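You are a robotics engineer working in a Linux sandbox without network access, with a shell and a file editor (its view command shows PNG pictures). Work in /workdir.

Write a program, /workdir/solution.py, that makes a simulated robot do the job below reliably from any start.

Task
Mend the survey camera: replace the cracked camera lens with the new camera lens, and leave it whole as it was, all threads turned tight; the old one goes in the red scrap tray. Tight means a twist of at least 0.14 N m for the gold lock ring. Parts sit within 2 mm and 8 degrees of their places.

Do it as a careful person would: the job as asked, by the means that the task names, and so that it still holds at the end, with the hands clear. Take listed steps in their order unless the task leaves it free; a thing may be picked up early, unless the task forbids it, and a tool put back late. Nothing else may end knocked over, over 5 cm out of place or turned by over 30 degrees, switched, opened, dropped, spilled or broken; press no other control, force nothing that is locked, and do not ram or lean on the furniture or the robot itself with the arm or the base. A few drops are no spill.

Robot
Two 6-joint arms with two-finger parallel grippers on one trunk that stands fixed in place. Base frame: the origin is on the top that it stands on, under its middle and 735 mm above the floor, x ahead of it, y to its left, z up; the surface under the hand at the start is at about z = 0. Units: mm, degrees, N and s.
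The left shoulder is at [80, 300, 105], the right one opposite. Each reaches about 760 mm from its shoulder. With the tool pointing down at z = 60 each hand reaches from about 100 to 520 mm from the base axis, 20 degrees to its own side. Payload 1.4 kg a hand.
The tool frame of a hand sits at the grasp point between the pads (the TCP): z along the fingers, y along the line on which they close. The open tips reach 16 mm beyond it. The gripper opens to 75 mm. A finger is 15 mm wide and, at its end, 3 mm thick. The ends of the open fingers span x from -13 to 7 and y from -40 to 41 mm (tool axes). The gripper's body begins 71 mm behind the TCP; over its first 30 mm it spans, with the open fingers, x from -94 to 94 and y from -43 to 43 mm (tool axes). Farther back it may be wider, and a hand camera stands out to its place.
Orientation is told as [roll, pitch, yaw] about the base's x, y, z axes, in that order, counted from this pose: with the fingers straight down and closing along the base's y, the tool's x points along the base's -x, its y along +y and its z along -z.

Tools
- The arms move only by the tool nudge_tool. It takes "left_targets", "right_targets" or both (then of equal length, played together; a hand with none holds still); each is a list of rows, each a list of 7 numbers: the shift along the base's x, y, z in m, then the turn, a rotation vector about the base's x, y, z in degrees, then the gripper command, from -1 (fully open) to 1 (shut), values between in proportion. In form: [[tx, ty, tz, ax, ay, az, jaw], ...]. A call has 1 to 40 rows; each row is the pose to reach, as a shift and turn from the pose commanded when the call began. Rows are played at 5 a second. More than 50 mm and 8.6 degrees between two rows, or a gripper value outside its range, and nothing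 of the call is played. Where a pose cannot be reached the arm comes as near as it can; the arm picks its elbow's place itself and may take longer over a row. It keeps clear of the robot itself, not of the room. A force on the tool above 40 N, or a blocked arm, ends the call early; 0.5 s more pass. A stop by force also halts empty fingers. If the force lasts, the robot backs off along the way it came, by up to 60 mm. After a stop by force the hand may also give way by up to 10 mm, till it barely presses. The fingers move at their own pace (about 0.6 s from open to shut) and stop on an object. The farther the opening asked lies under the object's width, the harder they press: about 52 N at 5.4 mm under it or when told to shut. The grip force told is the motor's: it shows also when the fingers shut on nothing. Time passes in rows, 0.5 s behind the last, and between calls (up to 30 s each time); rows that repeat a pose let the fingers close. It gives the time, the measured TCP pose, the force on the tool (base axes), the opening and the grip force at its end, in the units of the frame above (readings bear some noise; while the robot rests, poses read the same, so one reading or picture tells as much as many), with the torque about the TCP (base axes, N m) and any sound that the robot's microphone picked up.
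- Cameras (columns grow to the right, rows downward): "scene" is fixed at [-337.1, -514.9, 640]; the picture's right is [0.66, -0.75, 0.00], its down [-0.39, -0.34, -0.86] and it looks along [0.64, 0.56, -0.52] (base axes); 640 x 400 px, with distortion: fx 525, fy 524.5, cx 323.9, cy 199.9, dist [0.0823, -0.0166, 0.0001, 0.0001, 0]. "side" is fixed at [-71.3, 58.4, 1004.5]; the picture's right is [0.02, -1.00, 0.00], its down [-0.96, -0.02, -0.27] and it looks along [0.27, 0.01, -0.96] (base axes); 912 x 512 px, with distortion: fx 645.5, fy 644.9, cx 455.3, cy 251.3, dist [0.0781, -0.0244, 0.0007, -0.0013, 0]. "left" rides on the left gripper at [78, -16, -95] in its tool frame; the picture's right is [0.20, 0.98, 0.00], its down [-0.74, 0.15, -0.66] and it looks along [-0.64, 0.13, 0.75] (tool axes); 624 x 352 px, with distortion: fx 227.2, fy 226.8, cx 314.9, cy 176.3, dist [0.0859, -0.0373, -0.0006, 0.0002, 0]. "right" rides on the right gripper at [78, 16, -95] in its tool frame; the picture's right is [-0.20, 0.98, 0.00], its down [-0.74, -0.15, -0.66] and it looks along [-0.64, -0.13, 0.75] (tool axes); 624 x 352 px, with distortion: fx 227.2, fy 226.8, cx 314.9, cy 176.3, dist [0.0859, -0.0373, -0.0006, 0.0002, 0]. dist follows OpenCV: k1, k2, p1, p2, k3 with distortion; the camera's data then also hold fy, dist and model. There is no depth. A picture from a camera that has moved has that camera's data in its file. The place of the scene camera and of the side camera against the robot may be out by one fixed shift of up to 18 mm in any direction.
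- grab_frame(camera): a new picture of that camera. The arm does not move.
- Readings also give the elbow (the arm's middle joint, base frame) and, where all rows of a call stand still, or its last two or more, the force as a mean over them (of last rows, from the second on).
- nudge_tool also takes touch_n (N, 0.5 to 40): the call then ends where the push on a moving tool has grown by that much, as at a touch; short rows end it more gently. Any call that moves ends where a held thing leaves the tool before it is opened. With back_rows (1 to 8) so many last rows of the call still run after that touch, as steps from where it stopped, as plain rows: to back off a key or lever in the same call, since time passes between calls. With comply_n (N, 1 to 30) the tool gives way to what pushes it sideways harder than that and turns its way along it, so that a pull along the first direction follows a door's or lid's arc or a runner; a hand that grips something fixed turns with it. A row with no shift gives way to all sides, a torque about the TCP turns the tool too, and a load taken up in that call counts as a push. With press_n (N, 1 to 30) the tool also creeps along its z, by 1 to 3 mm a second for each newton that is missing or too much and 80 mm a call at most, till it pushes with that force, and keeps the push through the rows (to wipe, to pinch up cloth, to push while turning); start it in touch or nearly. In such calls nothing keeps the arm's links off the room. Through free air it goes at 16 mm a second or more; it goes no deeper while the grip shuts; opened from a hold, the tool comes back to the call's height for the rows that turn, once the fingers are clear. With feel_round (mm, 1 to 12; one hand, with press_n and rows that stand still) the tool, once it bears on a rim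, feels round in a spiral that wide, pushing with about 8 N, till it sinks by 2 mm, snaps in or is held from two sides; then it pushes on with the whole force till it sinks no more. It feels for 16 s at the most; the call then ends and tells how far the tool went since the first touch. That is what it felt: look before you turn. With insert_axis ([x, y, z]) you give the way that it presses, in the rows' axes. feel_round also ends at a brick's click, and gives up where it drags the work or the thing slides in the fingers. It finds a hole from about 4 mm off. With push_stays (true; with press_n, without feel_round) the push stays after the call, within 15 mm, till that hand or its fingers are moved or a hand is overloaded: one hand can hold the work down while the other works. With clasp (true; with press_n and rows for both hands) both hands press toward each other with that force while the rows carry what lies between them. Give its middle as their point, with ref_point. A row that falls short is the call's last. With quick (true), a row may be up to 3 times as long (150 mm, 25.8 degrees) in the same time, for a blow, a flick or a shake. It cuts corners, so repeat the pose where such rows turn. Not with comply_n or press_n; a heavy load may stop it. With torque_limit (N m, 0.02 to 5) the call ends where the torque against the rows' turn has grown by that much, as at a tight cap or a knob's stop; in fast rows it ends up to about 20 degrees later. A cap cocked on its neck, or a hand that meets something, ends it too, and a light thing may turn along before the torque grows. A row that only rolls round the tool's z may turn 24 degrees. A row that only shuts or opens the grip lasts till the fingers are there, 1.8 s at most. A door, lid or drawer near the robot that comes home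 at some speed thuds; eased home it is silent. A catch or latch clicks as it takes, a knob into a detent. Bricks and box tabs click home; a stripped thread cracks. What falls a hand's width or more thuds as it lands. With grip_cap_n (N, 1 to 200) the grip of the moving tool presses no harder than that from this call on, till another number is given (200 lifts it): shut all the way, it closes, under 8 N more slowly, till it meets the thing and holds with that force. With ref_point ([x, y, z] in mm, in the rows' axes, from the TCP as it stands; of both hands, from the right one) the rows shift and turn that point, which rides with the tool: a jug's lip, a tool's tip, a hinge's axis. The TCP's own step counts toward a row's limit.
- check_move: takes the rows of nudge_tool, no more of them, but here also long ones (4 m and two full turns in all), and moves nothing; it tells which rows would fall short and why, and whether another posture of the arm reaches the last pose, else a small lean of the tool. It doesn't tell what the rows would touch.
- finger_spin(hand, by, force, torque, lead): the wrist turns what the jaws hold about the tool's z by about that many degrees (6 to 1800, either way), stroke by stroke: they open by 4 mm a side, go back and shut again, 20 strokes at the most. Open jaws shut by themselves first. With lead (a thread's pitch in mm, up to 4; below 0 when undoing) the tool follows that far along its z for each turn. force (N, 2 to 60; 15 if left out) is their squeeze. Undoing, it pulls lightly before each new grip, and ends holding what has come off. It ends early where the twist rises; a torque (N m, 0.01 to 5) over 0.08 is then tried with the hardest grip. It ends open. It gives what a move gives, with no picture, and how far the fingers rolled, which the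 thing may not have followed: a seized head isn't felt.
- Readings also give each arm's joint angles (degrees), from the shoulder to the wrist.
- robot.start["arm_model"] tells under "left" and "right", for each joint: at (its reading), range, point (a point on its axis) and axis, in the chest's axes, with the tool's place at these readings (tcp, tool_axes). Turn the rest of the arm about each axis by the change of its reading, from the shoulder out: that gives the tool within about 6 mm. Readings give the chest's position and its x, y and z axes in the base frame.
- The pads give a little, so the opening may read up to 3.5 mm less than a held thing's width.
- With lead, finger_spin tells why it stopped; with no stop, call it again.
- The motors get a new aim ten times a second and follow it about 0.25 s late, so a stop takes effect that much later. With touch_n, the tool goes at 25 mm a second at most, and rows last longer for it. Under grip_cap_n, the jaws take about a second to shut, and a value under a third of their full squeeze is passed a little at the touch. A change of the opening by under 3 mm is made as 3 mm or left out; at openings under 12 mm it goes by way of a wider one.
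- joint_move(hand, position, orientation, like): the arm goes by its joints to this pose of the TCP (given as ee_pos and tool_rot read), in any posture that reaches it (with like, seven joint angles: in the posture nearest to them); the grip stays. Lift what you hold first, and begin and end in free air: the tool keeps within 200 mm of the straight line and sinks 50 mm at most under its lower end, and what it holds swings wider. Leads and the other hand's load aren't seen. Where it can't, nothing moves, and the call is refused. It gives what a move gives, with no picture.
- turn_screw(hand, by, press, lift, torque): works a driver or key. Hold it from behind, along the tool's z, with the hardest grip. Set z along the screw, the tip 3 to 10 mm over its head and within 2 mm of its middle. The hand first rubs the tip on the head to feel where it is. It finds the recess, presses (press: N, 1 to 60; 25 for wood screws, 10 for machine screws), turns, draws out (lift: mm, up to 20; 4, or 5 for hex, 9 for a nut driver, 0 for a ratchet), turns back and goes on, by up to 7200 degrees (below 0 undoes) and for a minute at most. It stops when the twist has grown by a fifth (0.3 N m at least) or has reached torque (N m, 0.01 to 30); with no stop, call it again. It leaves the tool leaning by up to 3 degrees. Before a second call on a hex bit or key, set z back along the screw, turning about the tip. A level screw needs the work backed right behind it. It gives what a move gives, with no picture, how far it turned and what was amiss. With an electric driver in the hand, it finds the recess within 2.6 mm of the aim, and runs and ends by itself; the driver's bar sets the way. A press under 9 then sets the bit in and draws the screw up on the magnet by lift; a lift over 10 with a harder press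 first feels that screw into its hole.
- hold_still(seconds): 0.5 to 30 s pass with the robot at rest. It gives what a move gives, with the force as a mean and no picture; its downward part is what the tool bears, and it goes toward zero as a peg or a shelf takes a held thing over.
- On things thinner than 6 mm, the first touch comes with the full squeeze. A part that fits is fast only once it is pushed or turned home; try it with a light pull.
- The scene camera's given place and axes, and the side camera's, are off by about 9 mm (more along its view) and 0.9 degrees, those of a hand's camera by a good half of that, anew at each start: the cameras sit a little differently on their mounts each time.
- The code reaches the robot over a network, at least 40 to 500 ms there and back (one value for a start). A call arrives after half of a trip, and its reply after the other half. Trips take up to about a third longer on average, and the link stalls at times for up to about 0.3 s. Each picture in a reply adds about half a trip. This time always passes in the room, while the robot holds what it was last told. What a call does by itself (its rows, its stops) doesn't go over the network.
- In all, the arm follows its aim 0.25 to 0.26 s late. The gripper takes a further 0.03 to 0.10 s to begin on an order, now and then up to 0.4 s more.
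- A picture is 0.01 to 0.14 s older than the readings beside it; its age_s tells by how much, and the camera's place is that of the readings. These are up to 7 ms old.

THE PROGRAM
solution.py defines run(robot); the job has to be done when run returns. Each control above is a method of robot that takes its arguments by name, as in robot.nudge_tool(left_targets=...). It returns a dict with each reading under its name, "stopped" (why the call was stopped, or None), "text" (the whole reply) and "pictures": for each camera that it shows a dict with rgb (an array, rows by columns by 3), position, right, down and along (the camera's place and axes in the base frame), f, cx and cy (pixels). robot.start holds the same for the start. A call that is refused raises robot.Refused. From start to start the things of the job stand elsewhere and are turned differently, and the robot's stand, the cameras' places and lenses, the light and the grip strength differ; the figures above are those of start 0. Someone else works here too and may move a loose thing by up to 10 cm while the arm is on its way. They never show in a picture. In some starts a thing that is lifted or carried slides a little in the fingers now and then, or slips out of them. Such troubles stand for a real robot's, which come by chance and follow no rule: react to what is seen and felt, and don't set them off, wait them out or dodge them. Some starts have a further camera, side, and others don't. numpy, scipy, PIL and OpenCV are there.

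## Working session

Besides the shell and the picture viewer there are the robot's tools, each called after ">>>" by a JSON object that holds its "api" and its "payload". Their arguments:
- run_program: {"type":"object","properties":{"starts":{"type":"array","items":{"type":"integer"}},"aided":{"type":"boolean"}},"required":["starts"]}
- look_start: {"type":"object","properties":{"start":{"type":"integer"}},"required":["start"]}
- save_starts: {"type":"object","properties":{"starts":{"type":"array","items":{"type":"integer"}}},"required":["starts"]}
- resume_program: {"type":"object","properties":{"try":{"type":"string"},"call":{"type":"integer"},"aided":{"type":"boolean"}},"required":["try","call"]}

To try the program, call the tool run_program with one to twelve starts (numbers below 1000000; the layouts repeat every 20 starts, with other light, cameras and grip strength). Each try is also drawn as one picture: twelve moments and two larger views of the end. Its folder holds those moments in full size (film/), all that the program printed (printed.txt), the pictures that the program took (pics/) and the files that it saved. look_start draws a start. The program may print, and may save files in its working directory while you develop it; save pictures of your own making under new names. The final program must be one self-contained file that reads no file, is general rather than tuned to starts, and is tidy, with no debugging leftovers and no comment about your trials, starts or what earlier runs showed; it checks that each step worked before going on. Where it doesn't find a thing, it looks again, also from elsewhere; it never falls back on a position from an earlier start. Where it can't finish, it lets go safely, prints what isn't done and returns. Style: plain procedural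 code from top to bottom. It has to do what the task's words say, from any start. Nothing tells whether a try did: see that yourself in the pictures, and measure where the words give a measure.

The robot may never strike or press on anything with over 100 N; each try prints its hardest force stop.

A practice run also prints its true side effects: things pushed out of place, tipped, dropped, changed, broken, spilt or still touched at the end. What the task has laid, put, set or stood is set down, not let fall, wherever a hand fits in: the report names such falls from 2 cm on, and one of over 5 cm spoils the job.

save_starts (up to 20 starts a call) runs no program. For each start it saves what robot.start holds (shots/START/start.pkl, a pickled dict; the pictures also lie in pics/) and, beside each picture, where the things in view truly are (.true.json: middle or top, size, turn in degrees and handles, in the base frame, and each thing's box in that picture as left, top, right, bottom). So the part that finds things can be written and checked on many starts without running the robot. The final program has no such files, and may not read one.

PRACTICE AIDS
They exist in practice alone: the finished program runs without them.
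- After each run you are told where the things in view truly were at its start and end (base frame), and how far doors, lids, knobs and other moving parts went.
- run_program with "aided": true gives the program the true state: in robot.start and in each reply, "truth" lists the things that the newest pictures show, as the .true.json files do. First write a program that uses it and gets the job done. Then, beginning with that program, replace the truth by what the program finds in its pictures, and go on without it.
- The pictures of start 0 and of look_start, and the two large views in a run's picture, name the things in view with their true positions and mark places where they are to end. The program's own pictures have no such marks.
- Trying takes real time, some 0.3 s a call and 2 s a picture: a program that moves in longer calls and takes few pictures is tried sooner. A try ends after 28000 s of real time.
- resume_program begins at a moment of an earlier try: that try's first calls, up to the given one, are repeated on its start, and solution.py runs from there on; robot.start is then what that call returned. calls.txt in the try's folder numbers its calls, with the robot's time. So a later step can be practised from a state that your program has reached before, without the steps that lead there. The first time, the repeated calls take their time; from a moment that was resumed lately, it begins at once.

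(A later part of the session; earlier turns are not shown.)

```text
truly, at the end (base frame, mm): new camera lens middle [238.0, 47.0, 20.0], turned 61.0 degrees; gold lock ring middle [330.0, 0.0, 79.0], turned -90.0 degrees; cracked camera lens middle [330.0, 0.0, 83.0], turned -90.0 degrees; optic scrap top [300.0, -235.0, 4.0], turned -94.0 degrees; red scrap tray middle [300.0, -235.0, 15.0], turned -94.0 degrees; black cell carrier middle [570.0, -520.0, 49.0], turned -100.0 degrees; red motor arm middle [670.0, -320.0, 25.0], turned 170.0 degrees
0, -41.0, 133.0], 'size': [420.0, 193.0, 265.0], 'yaw': -106.0, 'tilt': 0, 'foot_top_z': [0.0, 265.0]}], 'pictures': {}}
{'stopped': None, 'text': 'every row is in reach', 'every row is in reach': '', 'truth': [{'name': 'new camera lens', 'centre': [238.0, 47.0, 20.0], 'size': [39.0, 39.0, 39.0], 'yaw': 61.0, 'tilt': 0, 'foot_top_z': [0.0, 39.0]}, {'name': 'gold lock ring', 'centre': [330.0, 0.0, 79.0], 'size': [50.0, 50.0, 14.0], 'yaw': -90.0, 'tilt': 0, 'foot_top_z': [72.0, 86.0]}, {'name': 'cracked camera lens', 'centre': [330.0, 0.0, 83.0], 'size': [39.0, 39.0, 39.0], 'yaw': -90.0, 'tilt': 0, 'foot_top_z': [63.0, 102.0]}, {'name': 'optic scrap', 'top': [300.0, -235.0, 4.0], 'size': [124.0, 94.0], 'yaw': -94.0}, {'name': 'red scrap tray', 'centre': [300.0, -235.0, 15.0], 'size': [130.0, 100.0, 30.0], 'yaw': -94.0, 'tilt': 0, 'foot_top_z': [0.0, 30.0]}, {'name': 'red motor arm', 'centre': [670.0, -320.0, 25.0], 'size': [101.0, 32.0, 50.0], 'yaw': 170.0, 'tilt': 0, 'foot_top_z': [0.0, 50.0]}, {'name': 'black cell carrier', 'centre': [570.0, -520.0, 49.0], 'size': [121.0, 55.0, 98.0], 'yaw': -100.0, 'tilt': 0, 'foot_top_z': [0.0, 98.0]}, {'name': 'leaflet', 'centre': [588.0, -41.0, 133.0], 'size': [420.0, 193.0, 265.0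], 'yaw': -106.0, 'tilt': 0, 'foot_top_z': [0.0, 265.0]}], 'pictures': {}}
True [ 76.63  14.92 -88.19] rot [-40.78   0.11 101.58]
#17  t 23.4 true [ 246.25 -283.09  159.49] rot [ -0.8   -5.56 -45.84] F [1.6, 0.3, 0.5] T [0.02, -0.06, 0.03] gap 74.9 0.1 stop None 
(np.float32(0.88471717), np.int64(2166), np.float64(0.24964266394260284), np.float64(0.05480034278689957)) [-3.55 -3.69 -0.41] [-4.65 -3.35 -1.28]
#19  t 26.2 true [ 250.61 -279.59  159.79] rot [-0.98 -0.74  3.41] F [-2.4, 0.2, -1.6] T [-0.01, -0.02, -0.03] gap 74.9 0.0 stop None 
(np.float32(0.89717716), np.int64(2884), np.float64(0.1835383138982778), np.float64(0.041646738502284626)) [-3.09 -2.09 -0.11] [-4.7  -4.08 -1.29]
#21  t 29.3 true [ 250.15 -276.7   162.98] rot [-0.33 -0.76 60.  ] F [3.1, 0.5, 1.2] T [-0.05, -0.05, -0.04] gap 74.9 0.1 stop None 
(np.float32(0.9142133), np.int64(3236), np.float64(0.17865856153068355), np.float64(0.03706887849074199)) [-3.25 -0.    2.98] [-4.   -4.78 -1.34]
#23  t 31.1 true [ 250.   -278.32  161.68] rot [-0.63 -0.78 83.83] F [2.3, -0.1, 2.2] T [-0.03, 0.01, -0.02] gap 74.9 0.1 stop None 
(np.float32(0.8818808), np.int64(2606), np.float64(0.291031244004168), np.float64(0.06662569315512465)) [-3.4  -0.22  4.58] [-3.64 -4.99 -1.09]
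[-9.28  0.57]

start 5: the program ran to its end; ended at 32 s after 24 calls; force stops 0; side effects: none; picture: runs/014_start5/film.png
truly, at the start (base frame, mm): new camera lens middle [219.0, 158.0, 20.0], turned -130.0 degrees; gold lock ring middle [230.0, 0.0, 79.0], turned -90.0 degrees; cracked camera lens middle [230.0, 0.0, 83.0], turned -90.0 degrees; optic scrap top [200.0, -235.0, 4.0], turned -94.0 degrees; red motor arm middle [570.0, -320.0, 25.0], turned 170.0 degrees; red scrap tray middle [200.0, -235.0, 15.0], turned -94.0 degrees; black cell carrier middle [470.0, -520.0, 49.0], turned -100.0 degrees; leaflet middle [452.0, 8.0, 133.0], turned -94.0 degrees
truly, at the end (base frame, mm): new camera lens middle [219.0, 158.0, 20.0], turned -130.0 degrees; gold lock ring middle [230.0, 0.0, 79.0], turned -90.0 degrees; cracked camera lens middle [230.0, 0.0, 83.0], turned -90.0 degrees; optic scrap top [200.0, -235.0, 4.0], turned -94.0 degrees; red scrap tray middle [200.0, -235.0, 15.0], turned -94.0 degrees; black cell carrier middle [470.0, -520.0, 49.0], turned -100.0 degrees; red motor arm middle [570.0, -320.0, 25.0], turned 170.0 degrees; leaflet middle [452.0, 8.0, 133.0], turned -94.0 degrees
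re': [452.0, 8.0, 133.0], 'size': [420.0, 193.0, 265.0], 'yaw': -94.0, 'tilt': 0, 'foot_top_z': [0.0, 265.0]}], 'pictures': {}}
{'stopped': None, 'text': 'every row is in reach', 'every row is in reach': '', 'truth': [{'name': 'new camera lens', 'centre': [219.0, 158.0, 20.0], 'size': [39.0, 39.0, 39.0], 'yaw': -130.0, 'tilt': 0, 'foot_top_z': [0.0, 39.0]}, {'name': 'gold lock ring', 'centre': [230.0, 0.0, 79.0], 'size': [50.0, 50.0, 14.0], 'yaw': -90.0, 'tilt': 0, 'foot_top_z': [72.0, 86.0]}, {'name': 'cracked camera lens', 'centre': [230.0, 0.0, 83.0], 'size': [39.0, 39.0, 39.0], 'yaw': -90.0, 'tilt': 0, 'foot_top_z': [63.0, 102.0]}, {'name': 'optic scrap', 'top': [200.0, -235.0, 4.0], 'size': [124.0, 94.0], 'yaw': -94.0}, {'name': 'red motor arm', 'centre': [570.0, -320.0, 25.0], 'size': [101.0, 32.0, 50.0], 'yaw': 170.0, 'tilt': 0, 'foot_top_z': [0.0, 50.0]}, {'name': 'red scrap tray', 'centre': [200.0, -235.0, 15.0], 'size': [130.0, 100.0, 30.0], 'yaw': -94.0, 'tilt': 0, 'foot_top_z': [0.0, 30.0]}, {'name': 'black cell carrier', 'centre': [470.0, -520.0, 49.0], 'size': [121.0, 55.0, 98.0], 'yaw': -100.0, 'tilt': 0, 'foot_top_z': [0.0, 98.0]}, {'name': 'leaflet', 'centre': [452.0, 8.0, 133.0], 'size': [420.0, 193.0, 265.0], 'yaw': -94.0, 'tilt': 0, 'foot_top_z': [0.0, 265.0]}], 'pictures': {}}
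True [ 78.12  13.04 -94.03] rot [-40.89   0.29 101.61]
#17  t 21.8 true [ 252.83 -281.27  162.98] rot [  3.04  -1.68 -46.29] F [2.8, -0.7, 1.9] T [0.02, -0.04, -0.01] gap 75.0 0.1 stop None 
(np.float32(0.9182109), np.int64(2492), np.float64(0.24186397472640275), np.float64(0.052428669702139205)) [ 4.53 -1.37  2.18] [ 0.65 -3.35 -1.55]
#19  t 24.4 true [ 248.61 -276.04  156.9 ] rot [ 0.4  -0.28  3.7 ] F [-0.1, -0.7, -0.2] T [0.01, -0.05, -0.02] gap 75.0 0.1 stop None 
(np.float32(0.9484842), np.int64(3068), np.float64(0.22871698610192195), np.float64(0.04884682457654367)) [3.21 1.06 0.5 ] [ 1.17 -3.4  -1.72]
#21  t 27.3 true [ 248.38 -277.75  160.91] rot [-0.03 -0.57 59.8 ] F [3.1, -0.1, 1.4] T [0.04, -0.01, -0.04] gap 75.0 0.0 stop None 
(np.float32(0.9255811), np.int64(3136), np.float64(0.19745356965493907), np.float64(0.04009623829171796)) [1.38 3.05 0.61] [ 1.82 -3.23 -1.87]
#23  t 29.3 true [ 247.87 -279.12  159.05] rot [-0.26 -0.5  97.3 ] F [1.9, 0.1, 1.7] T [0.06, 0.02, -0.06] gap 75.0 0.1 stop None 
(np.float32(0.89823437), np.int64(2602), np.float64(0.24243348831898537), np.float64(0.05516283405507141)) [0.07 3.08 1.85] [ 2.04 -3.   -1.68]
[-2.48 -0.79]

start 6: the program ran to its end; ended at 41 s after 24 calls; force stops 0; side effects: none; picture: runs/014_start6/film.png
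truly, at the start (base frame, mm): new camera lens middle [316.0, 100.0, 20.0], turned 109.0 degrees; gold lock ring middle [280.0, -50.0, 79.0], turned -90.0 degrees; cracked camera lens middle [280.0, -50.0, 83.0], turned -90.0 degrees; optic scrap top [250.0, -285.0, 4.0], turned -94.0 degrees; red scrap tray middle [250.0, -285.0, 15.0], turned -94.0 degrees; red motor arm middle [620.0, -370.0, 25.0], turned 170.0 degrees; leaflet middle [555.0, 64.0, 133.0], turned -84.0 degrees; black cell carrier middle [520.0, -570.0, 49.0], turned -100.0 degrees
truly, at the end (base frame, mm): new camera lens middle [316.0, 100.0, 20.0], turned 109.0 degrees; gold lock ring middle [280.0, -50.0, 79.0], turned -90.0 degrees; cracked camera lens middle [280.0, -50.0, 83.0], turned -90.0 degrees; optic scrap top [250.0, -285.0, 4.0], turned -94.0 degrees; red scrap tray middle [250.0, -285.0, 15.0], turned -94.0 degrees; black cell carrier middle [520.0, -570.0, 49.0], turned -100.0 degrees; red motor arm middle [620.0, -370.0, 25.0], turned 170.0 degrees; leaflet middle [555.0, 64.0, 133.0], turned -84.0 degrees
, 64.0, 133.0], 'size': [420.0, 193.0, 265.0], 'yaw': -84.0, 'tilt': 0, 'foot_top_z': [0.0, 265.0]}], 'pictures': {}}
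{'stopped': None, 'text': 'every row is in reach', 'every row is in reach': '', 'truth': [{'name': 'new camera lens', 'centre': [316.0, 100.0, 20.0], 'size': [39.0, 39.0, 39.0], 'yaw': 109.0, 'tilt': 0, 'foot_top_z': [0.0, 39.0]}, {'name': 'gold lock ring', 'centre': [280.0, -50.0, 79.0], 'size': [50.0, 50.0, 14.0], 'yaw': -90.0, 'tilt': 0, 'foot_top_z': [72.0, 86.0]}, {'name': 'cracked camera lens', 'centre': [280.0, -50.0, 83.0], 'size': [39.0, 39.0, 39.0], 'yaw': -90.0, 'tilt': 0, 'foot_top_z': [63.0, 102.0]}, {'name': 'optic scrap', 'top': [250.0, -285.0, 4.0], 'size': [124.0, 94.0], 'yaw': -94.0}, {'name': 'red scrap tray', 'centre': [250.0, -285.0, 15.0], 'size': [130.0, 100.0, 30.0], 'yaw': -94.0, 'tilt': 0, 'foot_top_z': [0.0, 30.0]}, {'name': 'red motor arm', 'centre': [620.0, -370.0, 25.0], 'size': [101.0, 32.0, 50.0], 'yaw': 170.0, 'tilt': 0, 'foot_top_z': [0.0, 50.0]}, {'name': 'black cell carrier', 'centre': [520.0, -570.0, 49.0], 'size': [121.0, 55.0, 98.0], 'yaw': -100.0, 'tilt': 0, 'foot_top_z': [0.0, 98.0]}, {'name': 'leaflet', 'centre': [555.0, 64.0, 133.0], 'size': [420.0, 193.0, 265.0], 'yaw': -84.0, 'tilt': 0, 'foot_top_z': [0.0, 265.0]}], 'pictures': {}}
True [ 73.47  11.4  -86.24] rot [-40.57   0.61 101.06]
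#17  t 26.1 true [ 253.65 -279.21  160.58] rot [ -0.39  -0.76 -48.93] F [2.2, -0.2, 1.7] T [0.04, -0.04, 0.02] gap 74.9 0.1 stop None 
(np.float32(0.9499357), np.int64(3299), np.float64(0.15480474325217483), np.float64(0.03298659492837089)) [ 3.85  0.39 -0.32] [-0.89 -0.3  -4.33]
#19  t 29.5 true [ 244.43 -279.05  160.38] rot [-0.88  0.24  3.15] F [-2.0, -0.3, -0.9] T [0.02, -0.03, -0.06] gap 74.9 0.0 stop None 
(np.float32(0.9205531), np.int64(3154), np.float64(0.1782782961160011), np.float64(0.0394667236257718)) [0.93 0.85 0.38] [-1.24 -0.48 -4.44]
#21  t 33.0 true [ 249.23 -283.73  161.06] rot [-0.52 -0.16 60.32] F [0.4, -1.0, 0.1] T [-0.05, -0.05, -0.06] gap 74.9 0.1 stop None 
(np.float32(0.945958), np.int64(3527), np.float64(0.15776785444022132), np.float64(0.031361808425654614)) [-1.77 -0.63  0.96] [-1.27 -0.61 -4.39]
#23  t 36.4 true [ 249.58 -282.02  160.07] rot [  0.18   0.   115.37] F [1.5, 1.4, 1.6] T [-0.03, -0.05, -0.02] gap 74.9 0.1 stop None 
(np.float32(0.9137198), np.int64(2563), np.float64(0.2017987771373155), np.float64(0.04350358359993315)) [-2.72 -3.22  0.77] [-1.23 -0.66 -4.03]
[-3.71  1.6 ]

start 7: the program ran to its end; ended at 29 s after 24 calls; force stops 0; side effects: none; picture: runs/014_start7/film.png
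truly, at the start (base frame, mm): new camera lens middle [205.0, 228.0, 20.0], turned -74.0 degrees; gold lock ring middle [230.0, 100.0, 79.0], turned -90.0 degrees; cracked camera lens middle [230.0, 100.0, 83.0], turned -90.0 degrees; optic scrap top [200.0, -135.0, 4.0], turned -94.0 degrees; black cell carrier middle [470.0, -420.0, 49.0], turned -100.0 degrees; red motor arm middle [570.0, -220.0, 25.0], turned 170.0 degrees; leaflet middle [478.0, 120.0, 133.0], turned -76.0 degrees; red scrap tray middle [200.0, -135.0, 15.0], turned -94.0 degrees
truly, at the end (base frame, mm): new camera lens middle [205.0, 228.0, 20.0], turned -74.0 degrees; gold lock ring middle [230.0, 100.0, 79.0], turned -90.0 degrees; cracked camera lens middle [230.0, 100.0, 83.0], turned -90.0 degrees; optic scrap top [200.0, -135.0, 4.0], turned -94.0 degrees; red scrap tray middle [200.0, -135.0, 15.0], turned -94.0 degrees; black cell carrier middle [470.0, -420.0, 49.0], turned -100.0 degrees; leaflet middle [478.0, 120.0, 133.0], turned -76.0 degrees; red motor arm middle [570.0, -220.0, 25.0], turned 170.0 degrees
 -135.0, 15.0], 'size': [130.0, 100.0, 30.0], 'yaw': -94.0, 'tilt': 0, 'foot_top_z': [0.0, 30.0]}], 'pictures': {}}
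{'stopped': None, 'text': 'every row is in reach', 'every row is in reach': '', 'truth': [{'name': 'new camera lens', 'centre': [205.0, 228.0, 20.0], 'size': [39.0, 39.0, 39.0], 'yaw': -74.0, 'tilt': 0, 'foot_top_z': [0.0, 39.0]}, {'name': 'gold lock ring', 'centre': [230.0, 100.0, 79.0], 'size': [50.0, 50.0, 14.0], 'yaw': -90.0, 'tilt': 0, 'foot_top_z': [72.0, 86.0]}, {'name': 'cracked camera lens', 'centre': [230.0, 100.0, 83.0], 'size': [39.0, 39.0, 39.0], 'yaw': -90.0, 'tilt': 0, 'foot_top_z': [63.0, 102.0]}, {'name': 'optic scrap', 'top': [200.0, -135.0, 4.0], 'size': [124.0, 94.0], 'yaw': -94.0}, {'name': 'black cell carrier', 'centre': [470.0, -420.0, 49.0], 'size': [121.0, 55.0, 98.0], 'yaw': -100.0, 'tilt': 0, 'foot_top_z': [0.0, 98.0]}, {'name': 'red motor arm', 'centre': [570.0, -220.0, 25.0], 'size': [101.0, 32.0, 50.0], 'yaw': 170.0, 'tilt': 0, 'foot_top_z': [0.0, 50.0]}, {'name': 'leaflet', 'centre': [478.0, 120.0, 133.0], 'size': [420.0, 193.0, 265.0], 'yaw': -76.0, 'tilt': 0, 'foot_top_z': [0.0, 265.0]}, {'name': 'red scrap tray', 'centre': [200.0, -135.0, 15.0], 'size': [130.0, 100.0, 30.0], 'yaw': -94.0, 'tilt': 0, 'foot_top_z': [0.0, 30.0]}], 'pictures': {}}
True [ 83.89  13.23 -97.55] rot [-40.99  -0.21 101.68]
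#17  t 20.1 true [ 243.31 -280.66  162.55] rot [  1.98  -2.74 -41.77] F [3.1, 0.2, 1.2] T [0.03, -0.04, 0.01] gap 74.9 0.1 stop None 
(np.float32(0.9815829), np.int64(3882), np.float64(0.1956011247004684), np.float64(0.04046002110166069)) [-7.49 -1.16  1.25] [-0.8  -3.43  3.07]
#19  t 22.4 true [ 251.47 -280.02  157.96] rot [-0.4  -0.8   3.19] F [-0.6, -1.2, 0.1] T [-0.04, -0.02, -0.03] gap 74.9 0.1 stop None 
(np.float32(0.9770846), np.int64(3633), np.float64(0.20195525242324264), np.float64(0.045330868802053025)) [-5.63 -0.32  0.46] [-0.38 -3.71  2.8 ]
#21  t 25.1 true [ 252.19 -277.45  160.28] rot [-0.37 -0.2  59.97] F [2.2, 0.4, 0.3] T [0.0, -0.05, -0.02] gap 74.9 0.1 stop None 
(np.float32(0.94704294), np.int64(4231), np.float64(0.1510197471319495), np.float64(0.02948927623587052)) [-4.01  3.55  1.08] [ 0.26 -3.99  2.73]
#23  t 26.9 true [ 250.11 -275.57  160.25] rot [-0.16 -0.34 90.64] F [2.5, 0.8, 1.0] T [-0.02, 0.0, -0.03] gap 74.9 0.1 stop None 
(np.float32(0.94497275), np.int64(3822), np.float64(0.19958988129305677), np.float64(0.044795400091803425)) [-4.69  5.63  2.15] [ 0.69 -3.97  2.74]
[-12.12  -0.54]

start 8: the program ran to its end; ended at 29 s after 24 calls; force stops 0; side effects: none; picture: runs/014_start8/film.png
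truly, at the start (base frame, mm): new camera lens middle [269.0, 199.0, 20.0], turned 62.0 degrees; gold lock ring middle [380.0, 0.0, 79.0], turned -90.0 degrees; cracked camera lens middle [380.0, 0.0, 83.0], turned -90.0 degrees; optic scrap top [350.0, -235.0, 4.0], turned -94.0 degrees; red scrap tray middle [350.0, -235.0, 15.0], turned -94.0 degrees; leaflet middle [555.0, 46.0, 133.0], turned -97.0 degrees; red motor arm middle [720.0, -320.0, 25.0], turned 170.0 degrees; black cell carrier middle [620.0, -520.0, 49.0], turned -100.0 degrees
truly, at the end (base frame, mm): new camera lens middle [269.0, 199.0, 20.0], turned 62.0 degrees; gold lock ring middle [380.0, 0.0, 79.0], turned -90.0 degrees; cracked camera lens middle [380.0, 0.0, 83.0], turned -90.0 degrees; optic scrap top [350.0, -235.0, 4.0], turned -94.0 degrees; red scrap tray middle [350.0, -235.0, 15.0], turned -94.0 degrees; leaflet middle [555.0, 46.0, 133.0], turned -97.0 degrees
: [555.0, 46.0, 133.0], 'size': [420.0, 193.0, 265.0], 'yaw': -97.0, 'tilt': 0, 'foot_top_z': [0.0, 265.0]}], 'pictures': {}}
{'stopped': None, 'text': 'every row is in reach', 'every row is in reach': '', 'truth': [{'name': 'new camera lens', 'centre': [269.0, 199.0, 20.0], 'size': [39.0, 39.0, 39.0], 'yaw': 62.0, 'tilt': 0, 'foot_top_z': [0.0, 39.0]}, {'name': 'gold lock ring', 'centre': [380.0, 0.0, 79.0], 'size': [50.0, 50.0, 14.0], 'yaw': -90.0, 'tilt': 0, 'foot_top_z': [72.0, 86.0]}, {'name': 'cracked camera lens', 'centre': [380.0, 0.0, 83.0], 'size': [39.0, 39.0, 39.0], 'yaw': -90.0, 'tilt': 0, 'foot_top_z': [63.0, 102.0]}, {'name': 'optic scrap', 'top': [350.0, -235.0, 4.0], 'size': [124.0, 94.0], 'yaw': -94.0}, {'name': 'red scrap tray', 'centre': [350.0, -235.0, 15.0], 'size': [130.0, 100.0, 30.0],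 'yaw': -94.0, 'tilt': 0, 'foot_top_z': [0.0, 30.0]}, {'name': 'red motor arm', 'centre': [720.0, -320.0, 25.0], 'size': [101.0, 32.0, 50.0], 'yaw': 170.0, 'tilt': 0, 'foot_top_z': [0.0, 50.0]}, {'name': 'black cell carrier', 'centre': [620.0, -520.0, 49.0], 'size': [121.0, 55.0, 98.0], 'yaw': -100.0, 'tilt': 0, 'foot_top_z': [0.0, 98.0]}, {'name': 'leaflet', 'centre': [555.0, 46.0, 133.0], 'size': [420.0, 193.0, 265.0], 'yaw': -97.0, 'tilt': 0, 'foot_top_z': [0.0, 265.0]}], 'pictures': {}}
True [ 74.76  17.79 -89.92] rot [-41.04   0.37 101.34]
#17  t 20.8 true [ 257.42 -281.52  163.2 ] rot [  4.99  -4.11 -44.2 ] F [1.7, 0.5, 1.1] T [0.02, -0.03, 0.05] gap 75.0 0.1 stop None 
(np.float32(0.91305155), np.int64(2857), np.float64(0.22584456642576328), np.float64(0.05125225296693041)) [ 8.22 -2.12  2.3 ] [ 0.55 -6.28  0.47]
#19  t 23.5 true [ 248.96 -275.62  154.3 ] rot [ 0.98 -0.27  2.68] F [-2.6, 0.0, -3.0] T [0.05, -0.02, -0.05] gap 75.0 0.0 stop None 
(np.float32(0.9301038), np.int64(3534), np.float64(0.22602421001962952), np.float64(0.051665711751322965)) [ 7.96  1.78 -2.3 ] [ 1.78 -6.4  -0.09]
#21  t 25.2 true [ 250.22 -276.52  154.5 ] rot [ 0.86 -0.74 25.09] F [2.2, 0.8, 1.9] T [0.05, -0.02, -0.02] gap 75.0 0.2 stop None 
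(np.float32(0.94643694), np.int64(3787), np.float64(0.17813439425499994), np.float64(0.04214981799305127)) [ 7.62  3.28 -2.4 ] [ 2.15 -6.11  0.01]
#23  t 27.3 true [ 249.79 -275.76  153.41] rot [ 0.67 -0.98 46.03] F [2.1, 0.7, 1.4] T [0.03, 0.0, 0.0] gap 75.0 0.1 stop None 
(np.float32(0.92409754), np.int64(3465), np.float64(0.2092983074609584), np.float64(0.04860184156900958)) [ 6.89  5.14 -1.99] [ 2.55 -5.96 -0.08]
[ 2.27 -1.91]

start 9: the program ran to its end; ended at 39 s after 24 calls; force stops 0; side effects: none; picture: runs/014_start9/film.png
truly, at the start (base frame, mm): new camera lens middle [265.0, 277.0, 20.0], turned 115.0 degrees; gold lock ring middle [230.0, 50.0, 79.0], turned -90.0 degrees; cracked camera lens middle [230.0, 50.0, 83.0], turned -90.0 degrees; optic scrap top [200.0, -185.0, 4.0], turned -94.0 degrees; red motor arm middle [570.0, -270.0, 25.0], turned 170.0 degrees; black cell carrier middle [470.0, -470.0, 49.0], turned -100.0 degrees; leaflet middle [492.0, 176.0, 133.0], turned -72.0 degrees; red scrap tray middle [200.0, -185.0, 15.0], turned -94.0 degrees
truly, at the end (base frame, mm): new camera lens middle [265.0, 277.0, 20.0], turned 115.0 degrees; gold lock ring middle [230.0, 50.0, 79.0], turned -90.0 degrees; cracked camera lens middle [230.0, 50.0, 83.0], turned -90.0 degrees; optic scrap top [200.0, -185.0, 4.0], turned -94.0 degrees; red scrap tray middle [200.0, -185.0, 15.0], turned -94.0 degrees; leaflet middle [492.0, 176.0, 133.0], turned -72.0 degrees; black cell carrier middle [470.0, -470.0, 49.0], turned -100.0 degrees; red motor arm middle [570.0, -270.0, 25.0], turned 170.0 degrees
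0, -185.0, 15.0], 'size': [130.0, 100.0, 30.0], 'yaw': -94.0, 'tilt': 0, 'foot_top_z': [0.0, 30.0]}], 'pictures': {}}
{'stopped': None, 'text': 'every row is in reach', 'every row is in reach': '', 'truth': [{'name': 'new camera lens', 'centre': [265.0, 277.0, 20.0], 'size': [39.0, 39.0, 39.0], 'yaw': 115.0, 'tilt': 0, 'foot_top_z': [0.0, 39.0]}, {'name': 'gold lock ring', 'centre': [230.0, 50.0, 79.0], 'size': [50.0, 50.0, 14.0], 'yaw': -90.0, 'tilt': 0, 'foot_top_z': [72.0, 86.0]}, {'name': 'cracked camera lens', 'centre': [230.0, 50.0, 83.0], 'size': [39.0, 39.0, 39.0], 'yaw': -90.0, 'tilt': 0, 'foot_top_z': [63.0, 102.0]}, {'name': 'optic scrap', 'top': [200.0, -185.0, 4.0], 'size': [124.0, 94.0], 'yaw': -94.0}, {'name': 'red motor arm', 'centre': [570.0, -270.0, 25.0], 'size': [101.0, 32.0, 50.0], 'yaw': 170.0, 'tilt': 0, 'foot_top_z': [0.0, 50.0]}, {'name': 'black cell carrier', 'centre': [470.0, -470.0, 49.0], 'size': [121.0, 55.0, 98.0], 'yaw': -100.0, 'tilt': 0, 'foot_top_z': [0.0, 98.0]}, {'name': 'leaflet', 'centre': [492.0, 176.0, 133.0], 'size': [420.0, 193.0, 265.0], 'yaw': -72.0, 'tilt': 0, 'foot_top_z': [0.0, 265.0]}, {'name': 'red scrap tray', 'centre': [200.0, -185.0, 15.0], 'size': [130.0, 100.0, 30.0], 'yaw': -94.0, 'tilt': 0, 'foot_top_z': [0.0, 30.0]}], 'pictures': {}}
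True [ 72.17  18.96 -93.02] rot [-40.77  -0.01 101.41]
#17  t 24.9 true [ 238.42 -271.82  162.35] rot [  0.42   0.64 -42.51] F [1.1, 0.9, 1.6] T [0.01, -0.05, 0.05] gap 74.9 0.0 stop None 
(np.float32(0.9822276), np.int64(4144), np.float64(0.17679362943583057), np.float64(0.035452969872831565)) [-11.28   4.58   1.45] [0.6  0.31 1.99]
#19  t 27.9 true [ 247.5  -279.22  160.61] rot [-0.67  0.54  3.56] F [-1.2, -0.8, -0.7] T [0.04, 0.03, -0.05] gap 74.9 0.1 stop None 
(np.float32(0.98052084), np.int64(3914), np.float64(0.18841230934554648), np.float64(0.04110584140889209)) [-10.5    3.98   1.21] [0.41 0.36 2.46]
#21  t 31.3 true [ 252.06 -282.1   159.39] rot [-0.45  0.26 59.81] F [2.3, 0.6, 0.4] T [-0.05, 0.04, 0.0] gap 74.9 0.1 stop None 
(np.float32(0.9434562), np.int64(3862), np.float64(0.14717119011972887), np.float64(0.029377557688385958)) [-9.44  5.    0.49] [0.24 0.14 2.31]
#23  t 34.6 true [ 252.62 -277.14  159.23] rot [ -0.52  -0.41 115.33] F [2.8, 1.5, 0.9] T [-0.02, 0.0, -0.05] gap 74.9 0.1 stop None 
(np.float32(0.9539471), np.int64(3323), np.float64(0.19384830535303912), np.float64(0.042707906402830946)) [-9.98  7.66  0.13] [ 0.46 -0.04  2.73]
[-15.48   3.33]

start 11: the program ran to its end; ended at 45 s after 24 calls; force stops 0; side effects: none; picture: runs/014_start11/film.png
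truly, at the start (base frame, mm): new camera lens middle [268.0, 423.0, 20.0], turned 137.0 degrees; gold lock ring middle [280.0, 100.0, 79.0], turned -90.0 degrees; cracked camera lens middle [280.0, 100.0, 83.0], turned -90.0 degrees; optic scrap top [250.0, -135.0, 4.0], turned -94.0 degrees; black cell carrier middle [520.0, -420.0, 49.0], turned -100.0 degrees; red motor arm middle [620.0, -220.0, 25.0], turned 170.0 degrees; red scrap tray middle [250.0, -135.0, 15.0], turned -94.0 degrees
truly, at the end (base frame, mm): new camera lens middle [268.0, 423.0, 20.0], turned 137.0 degrees; gold lock ring middle [280.0, 100.0, 79.0], turned -90.0 degrees; cracked camera lens middle [280.0, 100.0, 83.0], turned -90.0 degrees; optic scrap top [250.0, -135.0, 4.0], turned -94.0 degrees; red scrap tray middle [250.0, -135.0, 15.0], turned -94.0 degrees; black cell carrier middle [520.0, -420.0, 49.0], turned -100.0 degrees; leaflet middle [601.0, 132.0, 133.0], turned -93.0 degrees; red motor arm middle [620.0, -220.0, 25.0], turned 170.0 degrees
 133.0], 'size': [420.0, 193.0, 265.0], 'yaw': -93.0, 'tilt': 0, 'foot_top_z': [0.0, 265.0]}], 'pictures': {}}
{'stopped': None, 'text': 'every row is in reach', 'every row is in reach': '', 'truth': [{'name': 'new camera lens', 'centre': [268.0, 423.0, 20.0], 'size': [39.0, 39.0, 39.0], 'yaw': 137.0, 'tilt': 0, 'foot_top_z': [0.0, 39.0]}, {'name': 'gold lock ring', 'centre': [280.0, 100.0, 79.0], 'size': [50.0, 50.0, 14.0], 'yaw': -90.0, 'tilt': 0, 'foot_top_z': [72.0, 86.0]}, {'name': 'cracked camera lens', 'centre': [280.0, 100.0, 83.0], 'size': [39.0, 39.0, 39.0], 'yaw': -90.0, 'tilt': 0, 'foot_top_z': [63.0, 102.0]}, {'name': 'optic scrap', 'top': [250.0, -135.0, 4.0], 'size': [124.0, 94.0], 'yaw': -94.0}, {'name': 'black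 cell carrier', 'centre': [520.0, -420.0, 49.0], 'size': [121.0, 55.0, 98.0], 'yaw': -100.0, 'tilt': 0, 'foot_top_z': [0.0, 98.0]}, {'name': 'red motor arm', 'centre': [620.0, -220.0, 25.0], 'size': [101.0, 32.0, 50.0], 'yaw': 170.0, 'tilt': 0, 'foot_top_z': [0.0, 50.0]}, {'name': 'red scrap tray', 'centre': [250.0, -135.0, 15.0], 'size': [130.0, 100.0, 30.0], 'yaw': -94.0, 'tilt': 0, 'foot_top_z': [0.0, 30.0]}, {'name': 'leaflet', 'centre': [601.0, 132.0, 133.0], 'size': [420.0, 193.0, 265.0], 'yaw': -93.0, 'tilt': 0, 'foot_top_z': [0.0, 265.0]}], 'pictures': {}}
True [ 91.27  16.25 -98.6 ] rot [-40.79   0.15 101.02]
#17  t 29.6 true [ 242.96 -280.5   161.54] rot [ -1.5   -0.15 -42.17] F [2.5, 0.4, 1.6] T [-0.02, -0.02, 0.04] gap 75.0 0.1 stop None 
(np.float32(0.95195526), np.int64(3381), np.float64(0.22816516097372327), np.float64(0.04620253327125072)) [-5.74  2.8   1.04] [-1.4   0.7   2.33]
#19  t 32.9 true [ 247.77 -282.08  161.34] rot [-0.97  0.23  3.63] F [-2.3, -0.1, -2.3] T [-0.01, 0.02, -0.03] gap 75.0 0.0 stop None 
(np.float32(0.9391806), np.int64(2983), np.float64(0.2543668696254334), np.float64(0.05716745907804976)) [-3.83  1.22  2.14] [-1.6   0.57  2.43]
#21  t 36.6 true [ 255.06 -279.09  160.49] rot [-0.06 -0.28 59.7 ] F [1.1, 1.2, 0.6] T [-0.05, 0.02, -0.01] gap 75.0 0.0 stop None 
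(np.float32(0.9191769), np.int64(3837), np.float64(0.1698161827181922), np.float64(0.034519903043246015)) [-2.54  2.21  2.39] [-1.56  0.17  2.29]
#23  t 40.2 true [ 249.26 -278.02  159.62] rot [ -0.47  -0.33 115.27] F [2.0, -1.3, 1.9] T [0.01, -0.03, -0.04] gap 75.0 0.2 stop None 
(np.float32(0.9197461), np.int64(3442), np.float64(0.19247251929779427), np.float64(0.04212211912719601)) [-3.74  3.38  2.22] [-1.46  0.15  2.38]
[-11.09   3.43]

start 12: the program ran to its end; ended at 34 s after 24 calls; force stops 0; side effects: none; picture: runs/014_start12/film.png
truly, at the start (base frame, mm): new camera lens middle [248.0, 207.0, 20.0], turned -59.0 degrees; gold lock ring middle [330.0, 150.0, 79.0], turned -90.0 degrees; cracked camera lens middle [330.0, 150.0, 83.0], turned -90.0 degrees; optic scrap top [300.0, -85.0, 4.0], turned -94.0 degrees; leaflet middle [584.0, 254.0, 133.0], turned -79.0 degrees; black cell carrier middle [570.0, -370.0, 49.0], turned -100.0 degrees; red scrap tray middle [300.0, -85.0, 15.0], turned -94.0 degrees; red motor arm middle [670.0, -170.0, 25.0], turned 170.0 degrees
truly, at the end (base frame, mm): new camera lens middle [248.0, 207.0, 20.0], turned -59.0 degrees; gold lock ring middle [330.0, 150.0, 79.0], turned -90.0 degrees; cracked camera lens middle [330.0, 150.0, 83.0], turned -90.0 degrees; optic scrap top [300.0, -85.0, 4.0], turned -94.0 degrees; red scrap tray middle [300.0, -85.0, 15.0], turned -94.0 degrees; leaflet middle [584.0, 254.0, 133.0], turned -79.0 degrees; black cell carrier middle [570.0, -370.0, 49.0], turned -100.0 degrees
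, 254.0, 133.0], 'size': [420.0, 193.0, 265.0], 'yaw': -79.0, 'tilt': 0, 'foot_top_z': [0.0, 265.0]}], 'pictures': {}}
{'stopped': None, 'text': 'every row is in reach', 'every row is in reach': '', 'truth': [{'name': 'new camera lens', 'centre': [248.0, 207.0, 20.0], 'size': [39.0, 39.0, 39.0], 'yaw': -59.0, 'tilt': 0, 'foot_top_z': [0.0, 39.0]}, {'name': 'gold lock ring', 'centre': [330.0, 150.0, 79.0], 'size': [50.0, 50.0, 14.0], 'yaw': -90.0, 'tilt': 0, 'foot_top_z': [72.0, 86.0]}, {'name': 'cracked camera lens', 'centre': [330.0, 150.0, 83.0], 'size': [39.0, 39.0, 39.0], 'yaw': -90.0, 'tilt': 0, 'foot_top_z': [63.0, 102.0]}, {'name': 'optic scrap', 'top': [300.0, -85.0, 4.0], 'size': [124.0, 94.0], 'yaw': -94.0}, {'name': 'black cell carrier', 'centre': [570.0, -370.0, 49.0], 'size': [121.0, 55.0, 98.0], 'yaw': -100.0, 'tilt': 0, 'foot_top_z': [0.0, 98.0]}, {'name': 'red scrap tray', 'centre': [300.0, -85.0, 15.0], 'size': [130.0, 100.0, 30.0], 'yaw': -94.0, 'tilt': 0, 'foot_top_z': [0.0, 30.0]}, {'name': 'red motor arm', 'centre': [670.0, -170.0, 25.0], 'size': [101.0, 32.0, 50.0], 'yaw': 170.0, 'tilt': 0, 'foot_top_z': [0.0, 50.0]}, {'name': 'leaflet', 'centre': [584.0, 254.0, 133.0], 'size': [420.0, 193.0, 265.0], 'yaw': -79.0, 'tilt': 0, 'foot_top_z': [0.0, 265.0]}], 'pictures': {}}
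True [ 73.4   10.04 -96.29] rot [-41.31  -0.45 101.63]
#17  t 22.2 true [ 248.31 -281.19  161.67] rot [  1.27   0.31 -42.21] F [-0.5, 0.7, -0.7] T [0.02, -0.04, 0.1] gap 75.0 0.1 stop None 
(np.float32(0.9836383), np.int64(3973), np.float64(0.20627930599651367), np.float64(0.04250612237816334)) [-1.09  1.81  1.87] [ 1.01 -0.93  2.18]
#19  t 24.9 true [ 248.8  -279.03  159.85] rot [0.29 0.5  2.93] F [-1.5, -0.5, -1.6] T [0.02, 0.01, -0.07] gap 75.0 0.0 stop None 
(np.float32(0.9477189), np.int64(3374), np.float64(0.19222187190924298), np.float64(0.04279612614896908)) [-0.3   1.87  1.55] [ 1.12 -0.86  1.91]
#21  t 27.8 true [ 250.1  -279.11  158.46] rot [-0.02 -0.42 60.02] F [1.8, 0.3, 1.4] T [0.05, -0.02, -0.02] gap 75.0 0.0 stop None 
(np.float32(0.9326811), np.int64(4344), np.float64(0.16429219074284596), np.float64(0.033795653967730564)) [-0.5   3.69  0.66] [ 1.15 -0.83  2.02]
#23  t 30.6 true [ 251.27 -277.07  159.91] rot [ -1.02  -0.39 115.27] F [2.4, 0.9, 1.2] T [0.03, -0.04, -0.04] gap 75.0 0.0 stop None 
(np.float32(0.9584157), np.int64(3852), np.float64(0.18266293322088017), np.float64(0.03976282788152074)) [-1.83  6.43  0.71] [ 1.4  -0.7   2.28]
[-6.18  0.62]

start 13: the program ran to its end; ended at 39 s after 24 calls; force stops 0; side effects: none; picture: runs/014_start13/film.png
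truly, at the start (base frame, mm): new camera lens middle [298.0, 215.0, 20.0], turned 166.0 degrees; gold lock ring middle [380.0, 0.0, 79.0], turned -90.0 degrees; cracked camera lens middle [380.0, 0.0, 83.0], turned -90.0 degrees; optic scrap top [350.0, -235.0, 4.0], turned -94.0 degrees; red scrap tray middle [350.0, -235.0, 15.0], turned -94.0 degrees; red motor arm middle [720.0, -320.0, 25.0], turned 170.0 degrees; black cell carrier middle [620.0, -520.0, 49.0], turned -100.0 degrees; leaflet middle [613.0, 12.0, 133.0], turned -80.0 degrees
truly, at the end (base frame, mm): new camera lens middle [298.0, 215.0, 20.0], turned 166.0 degrees; gold lock ring middle [380.0, 0.0, 79.0], turned -90.0 degrees; cracked camera lens middle [380.0, 0.0, 83.0], turned -90.0 degrees; optic scrap top [350.0, -235.0, 4.0], turned -94.0 degrees; red scrap tray middle [350.0, -235.0, 15.0], turned -94.0 degrees
, 12.0, 133.0], 'size': [420.0, 193.0, 265.0], 'yaw': -80.0, 'tilt': 0, 'foot_top_z': [0.0, 265.0]}], 'pictures': {}}
{'stopped': None, 'text': 'every row is in reach', 'every row is in reach': '', 'truth': [{'name': 'new camera lens', 'centre': [298.0, 215.0, 20.0], 'size': [39.0, 39.0, 39.0], 'yaw': 166.0, 'tilt': 0, 'foot_top_z': [0.0, 39.0]}, {'name': 'gold lock ring', 'centre': [380.0, 0.0, 79.0], 'size': [50.0, 50.0, 14.0], 'yaw': -90.0, 'tilt': 0, 'foot_top_z': [72.0, 86.0]}, {'name': 'cracked camera lens', 'centre': [380.0, 0.0, 83.0], 'size': [39.0, 39.0, 39.0], 'yaw': -90.0, 'tilt': 0, 'foot_top_z': [63.0, 102.0]}, {'name': 'optic scrap', 'top': [350.0, -235.0, 4.0], 'size': [124.0, 94.0], 'yaw': -94.0}, {'name': 'red scrap tray', 'centre': [350.0, -235.0, 15.0], 'size': [130.0, 100.0, 30.0], 'yaw': -94.0, 'tilt': 0, 'foot_top_z': [0.0, 30.0]}, {'name': 'red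 motor arm', 'centre': [720.0, -320.0, 25.0], 'size': [101.0, 32.0, 50.0], 'yaw': 170.0, 'tilt': 0, 'foot_top_z': [0.0, 50.0]}, {'name': 'black cell carrier', 'centre': [620.0, -520.0, 49.0], 'size': [121.0, 55.0, 98.0], 'yaw': -100.0, 'tilt': 0, 'foot_top_z': [0.0, 98.0]}, {'name': 'leaflet', 'centre': [613.0, 12.0, 133.0], 'size': [420.0, 193.0, 265.0], 'yaw': -80.0, 'tilt': 0, 'foot_top_z': [0.0, 265.0]}], 'pictures': {}}
True [ 79.4   12.83 -98.38] rot [-41.39  -0.4  101.3 ]
#17  t 25.5 true [ 243.7  -279.28  161.64] rot [ -0.75   0.29 -44.15] F [2.9, 0.4, 1.2] T [0.03, -0.03, 0.03] gap 74.9 0.1 stop None 
(np.float32(0.9654168), np.int64(3679), np.float64(0.18190700593150025), np.float64(0.03735927022992501)) [-6.7   2.02  0.64] [-0.61  0.59  0.75]
#19  t 28.7 true [ 245.92 -279.72  159.89] rot [-0.45  0.17  3.62] F [0.4, -0.6, -1.0] T [0.01, 0.02, -0.05] gap 74.9 0.1 stop None 
(np.float32(0.94884163), np.int64(3911), np.float64(0.20275511574038615), np.float64(0.0437040761409315)) [-6.78  1.98  1.19] [-0.78  0.42  0.82]
#21  t 32.1 true [ 252.26 -281.09  160.34] rot [-0.64 -0.17 59.88] F [2.5, -0.2, 1.6] T [0.01, -0.03, -0.03] gap 74.9 0.1 stop None 
(np.float32(0.96247023), np.int64(4512), np.float64(0.15325824218296374), np.float64(0.029998225080129795)) [-6.14  1.61  1.14] [-0.89  0.12  0.68]
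#23  t 35.3 true [ 250.17 -279.65  159.38] rot [ -0.3   -0.03 115.36] F [2.7, 0.6, 1.9] T [-0.02, 0.0, -0.04] gap 74.9 0.1 stop None 
(np.float32(0.9005793), np.int64(2713), np.float64(0.20502245155932033), np.float64(0.04285339656494761)) [-7.13  1.75  0.68] [-0.64  0.03  0.76]
[-11.81   2.37]
```

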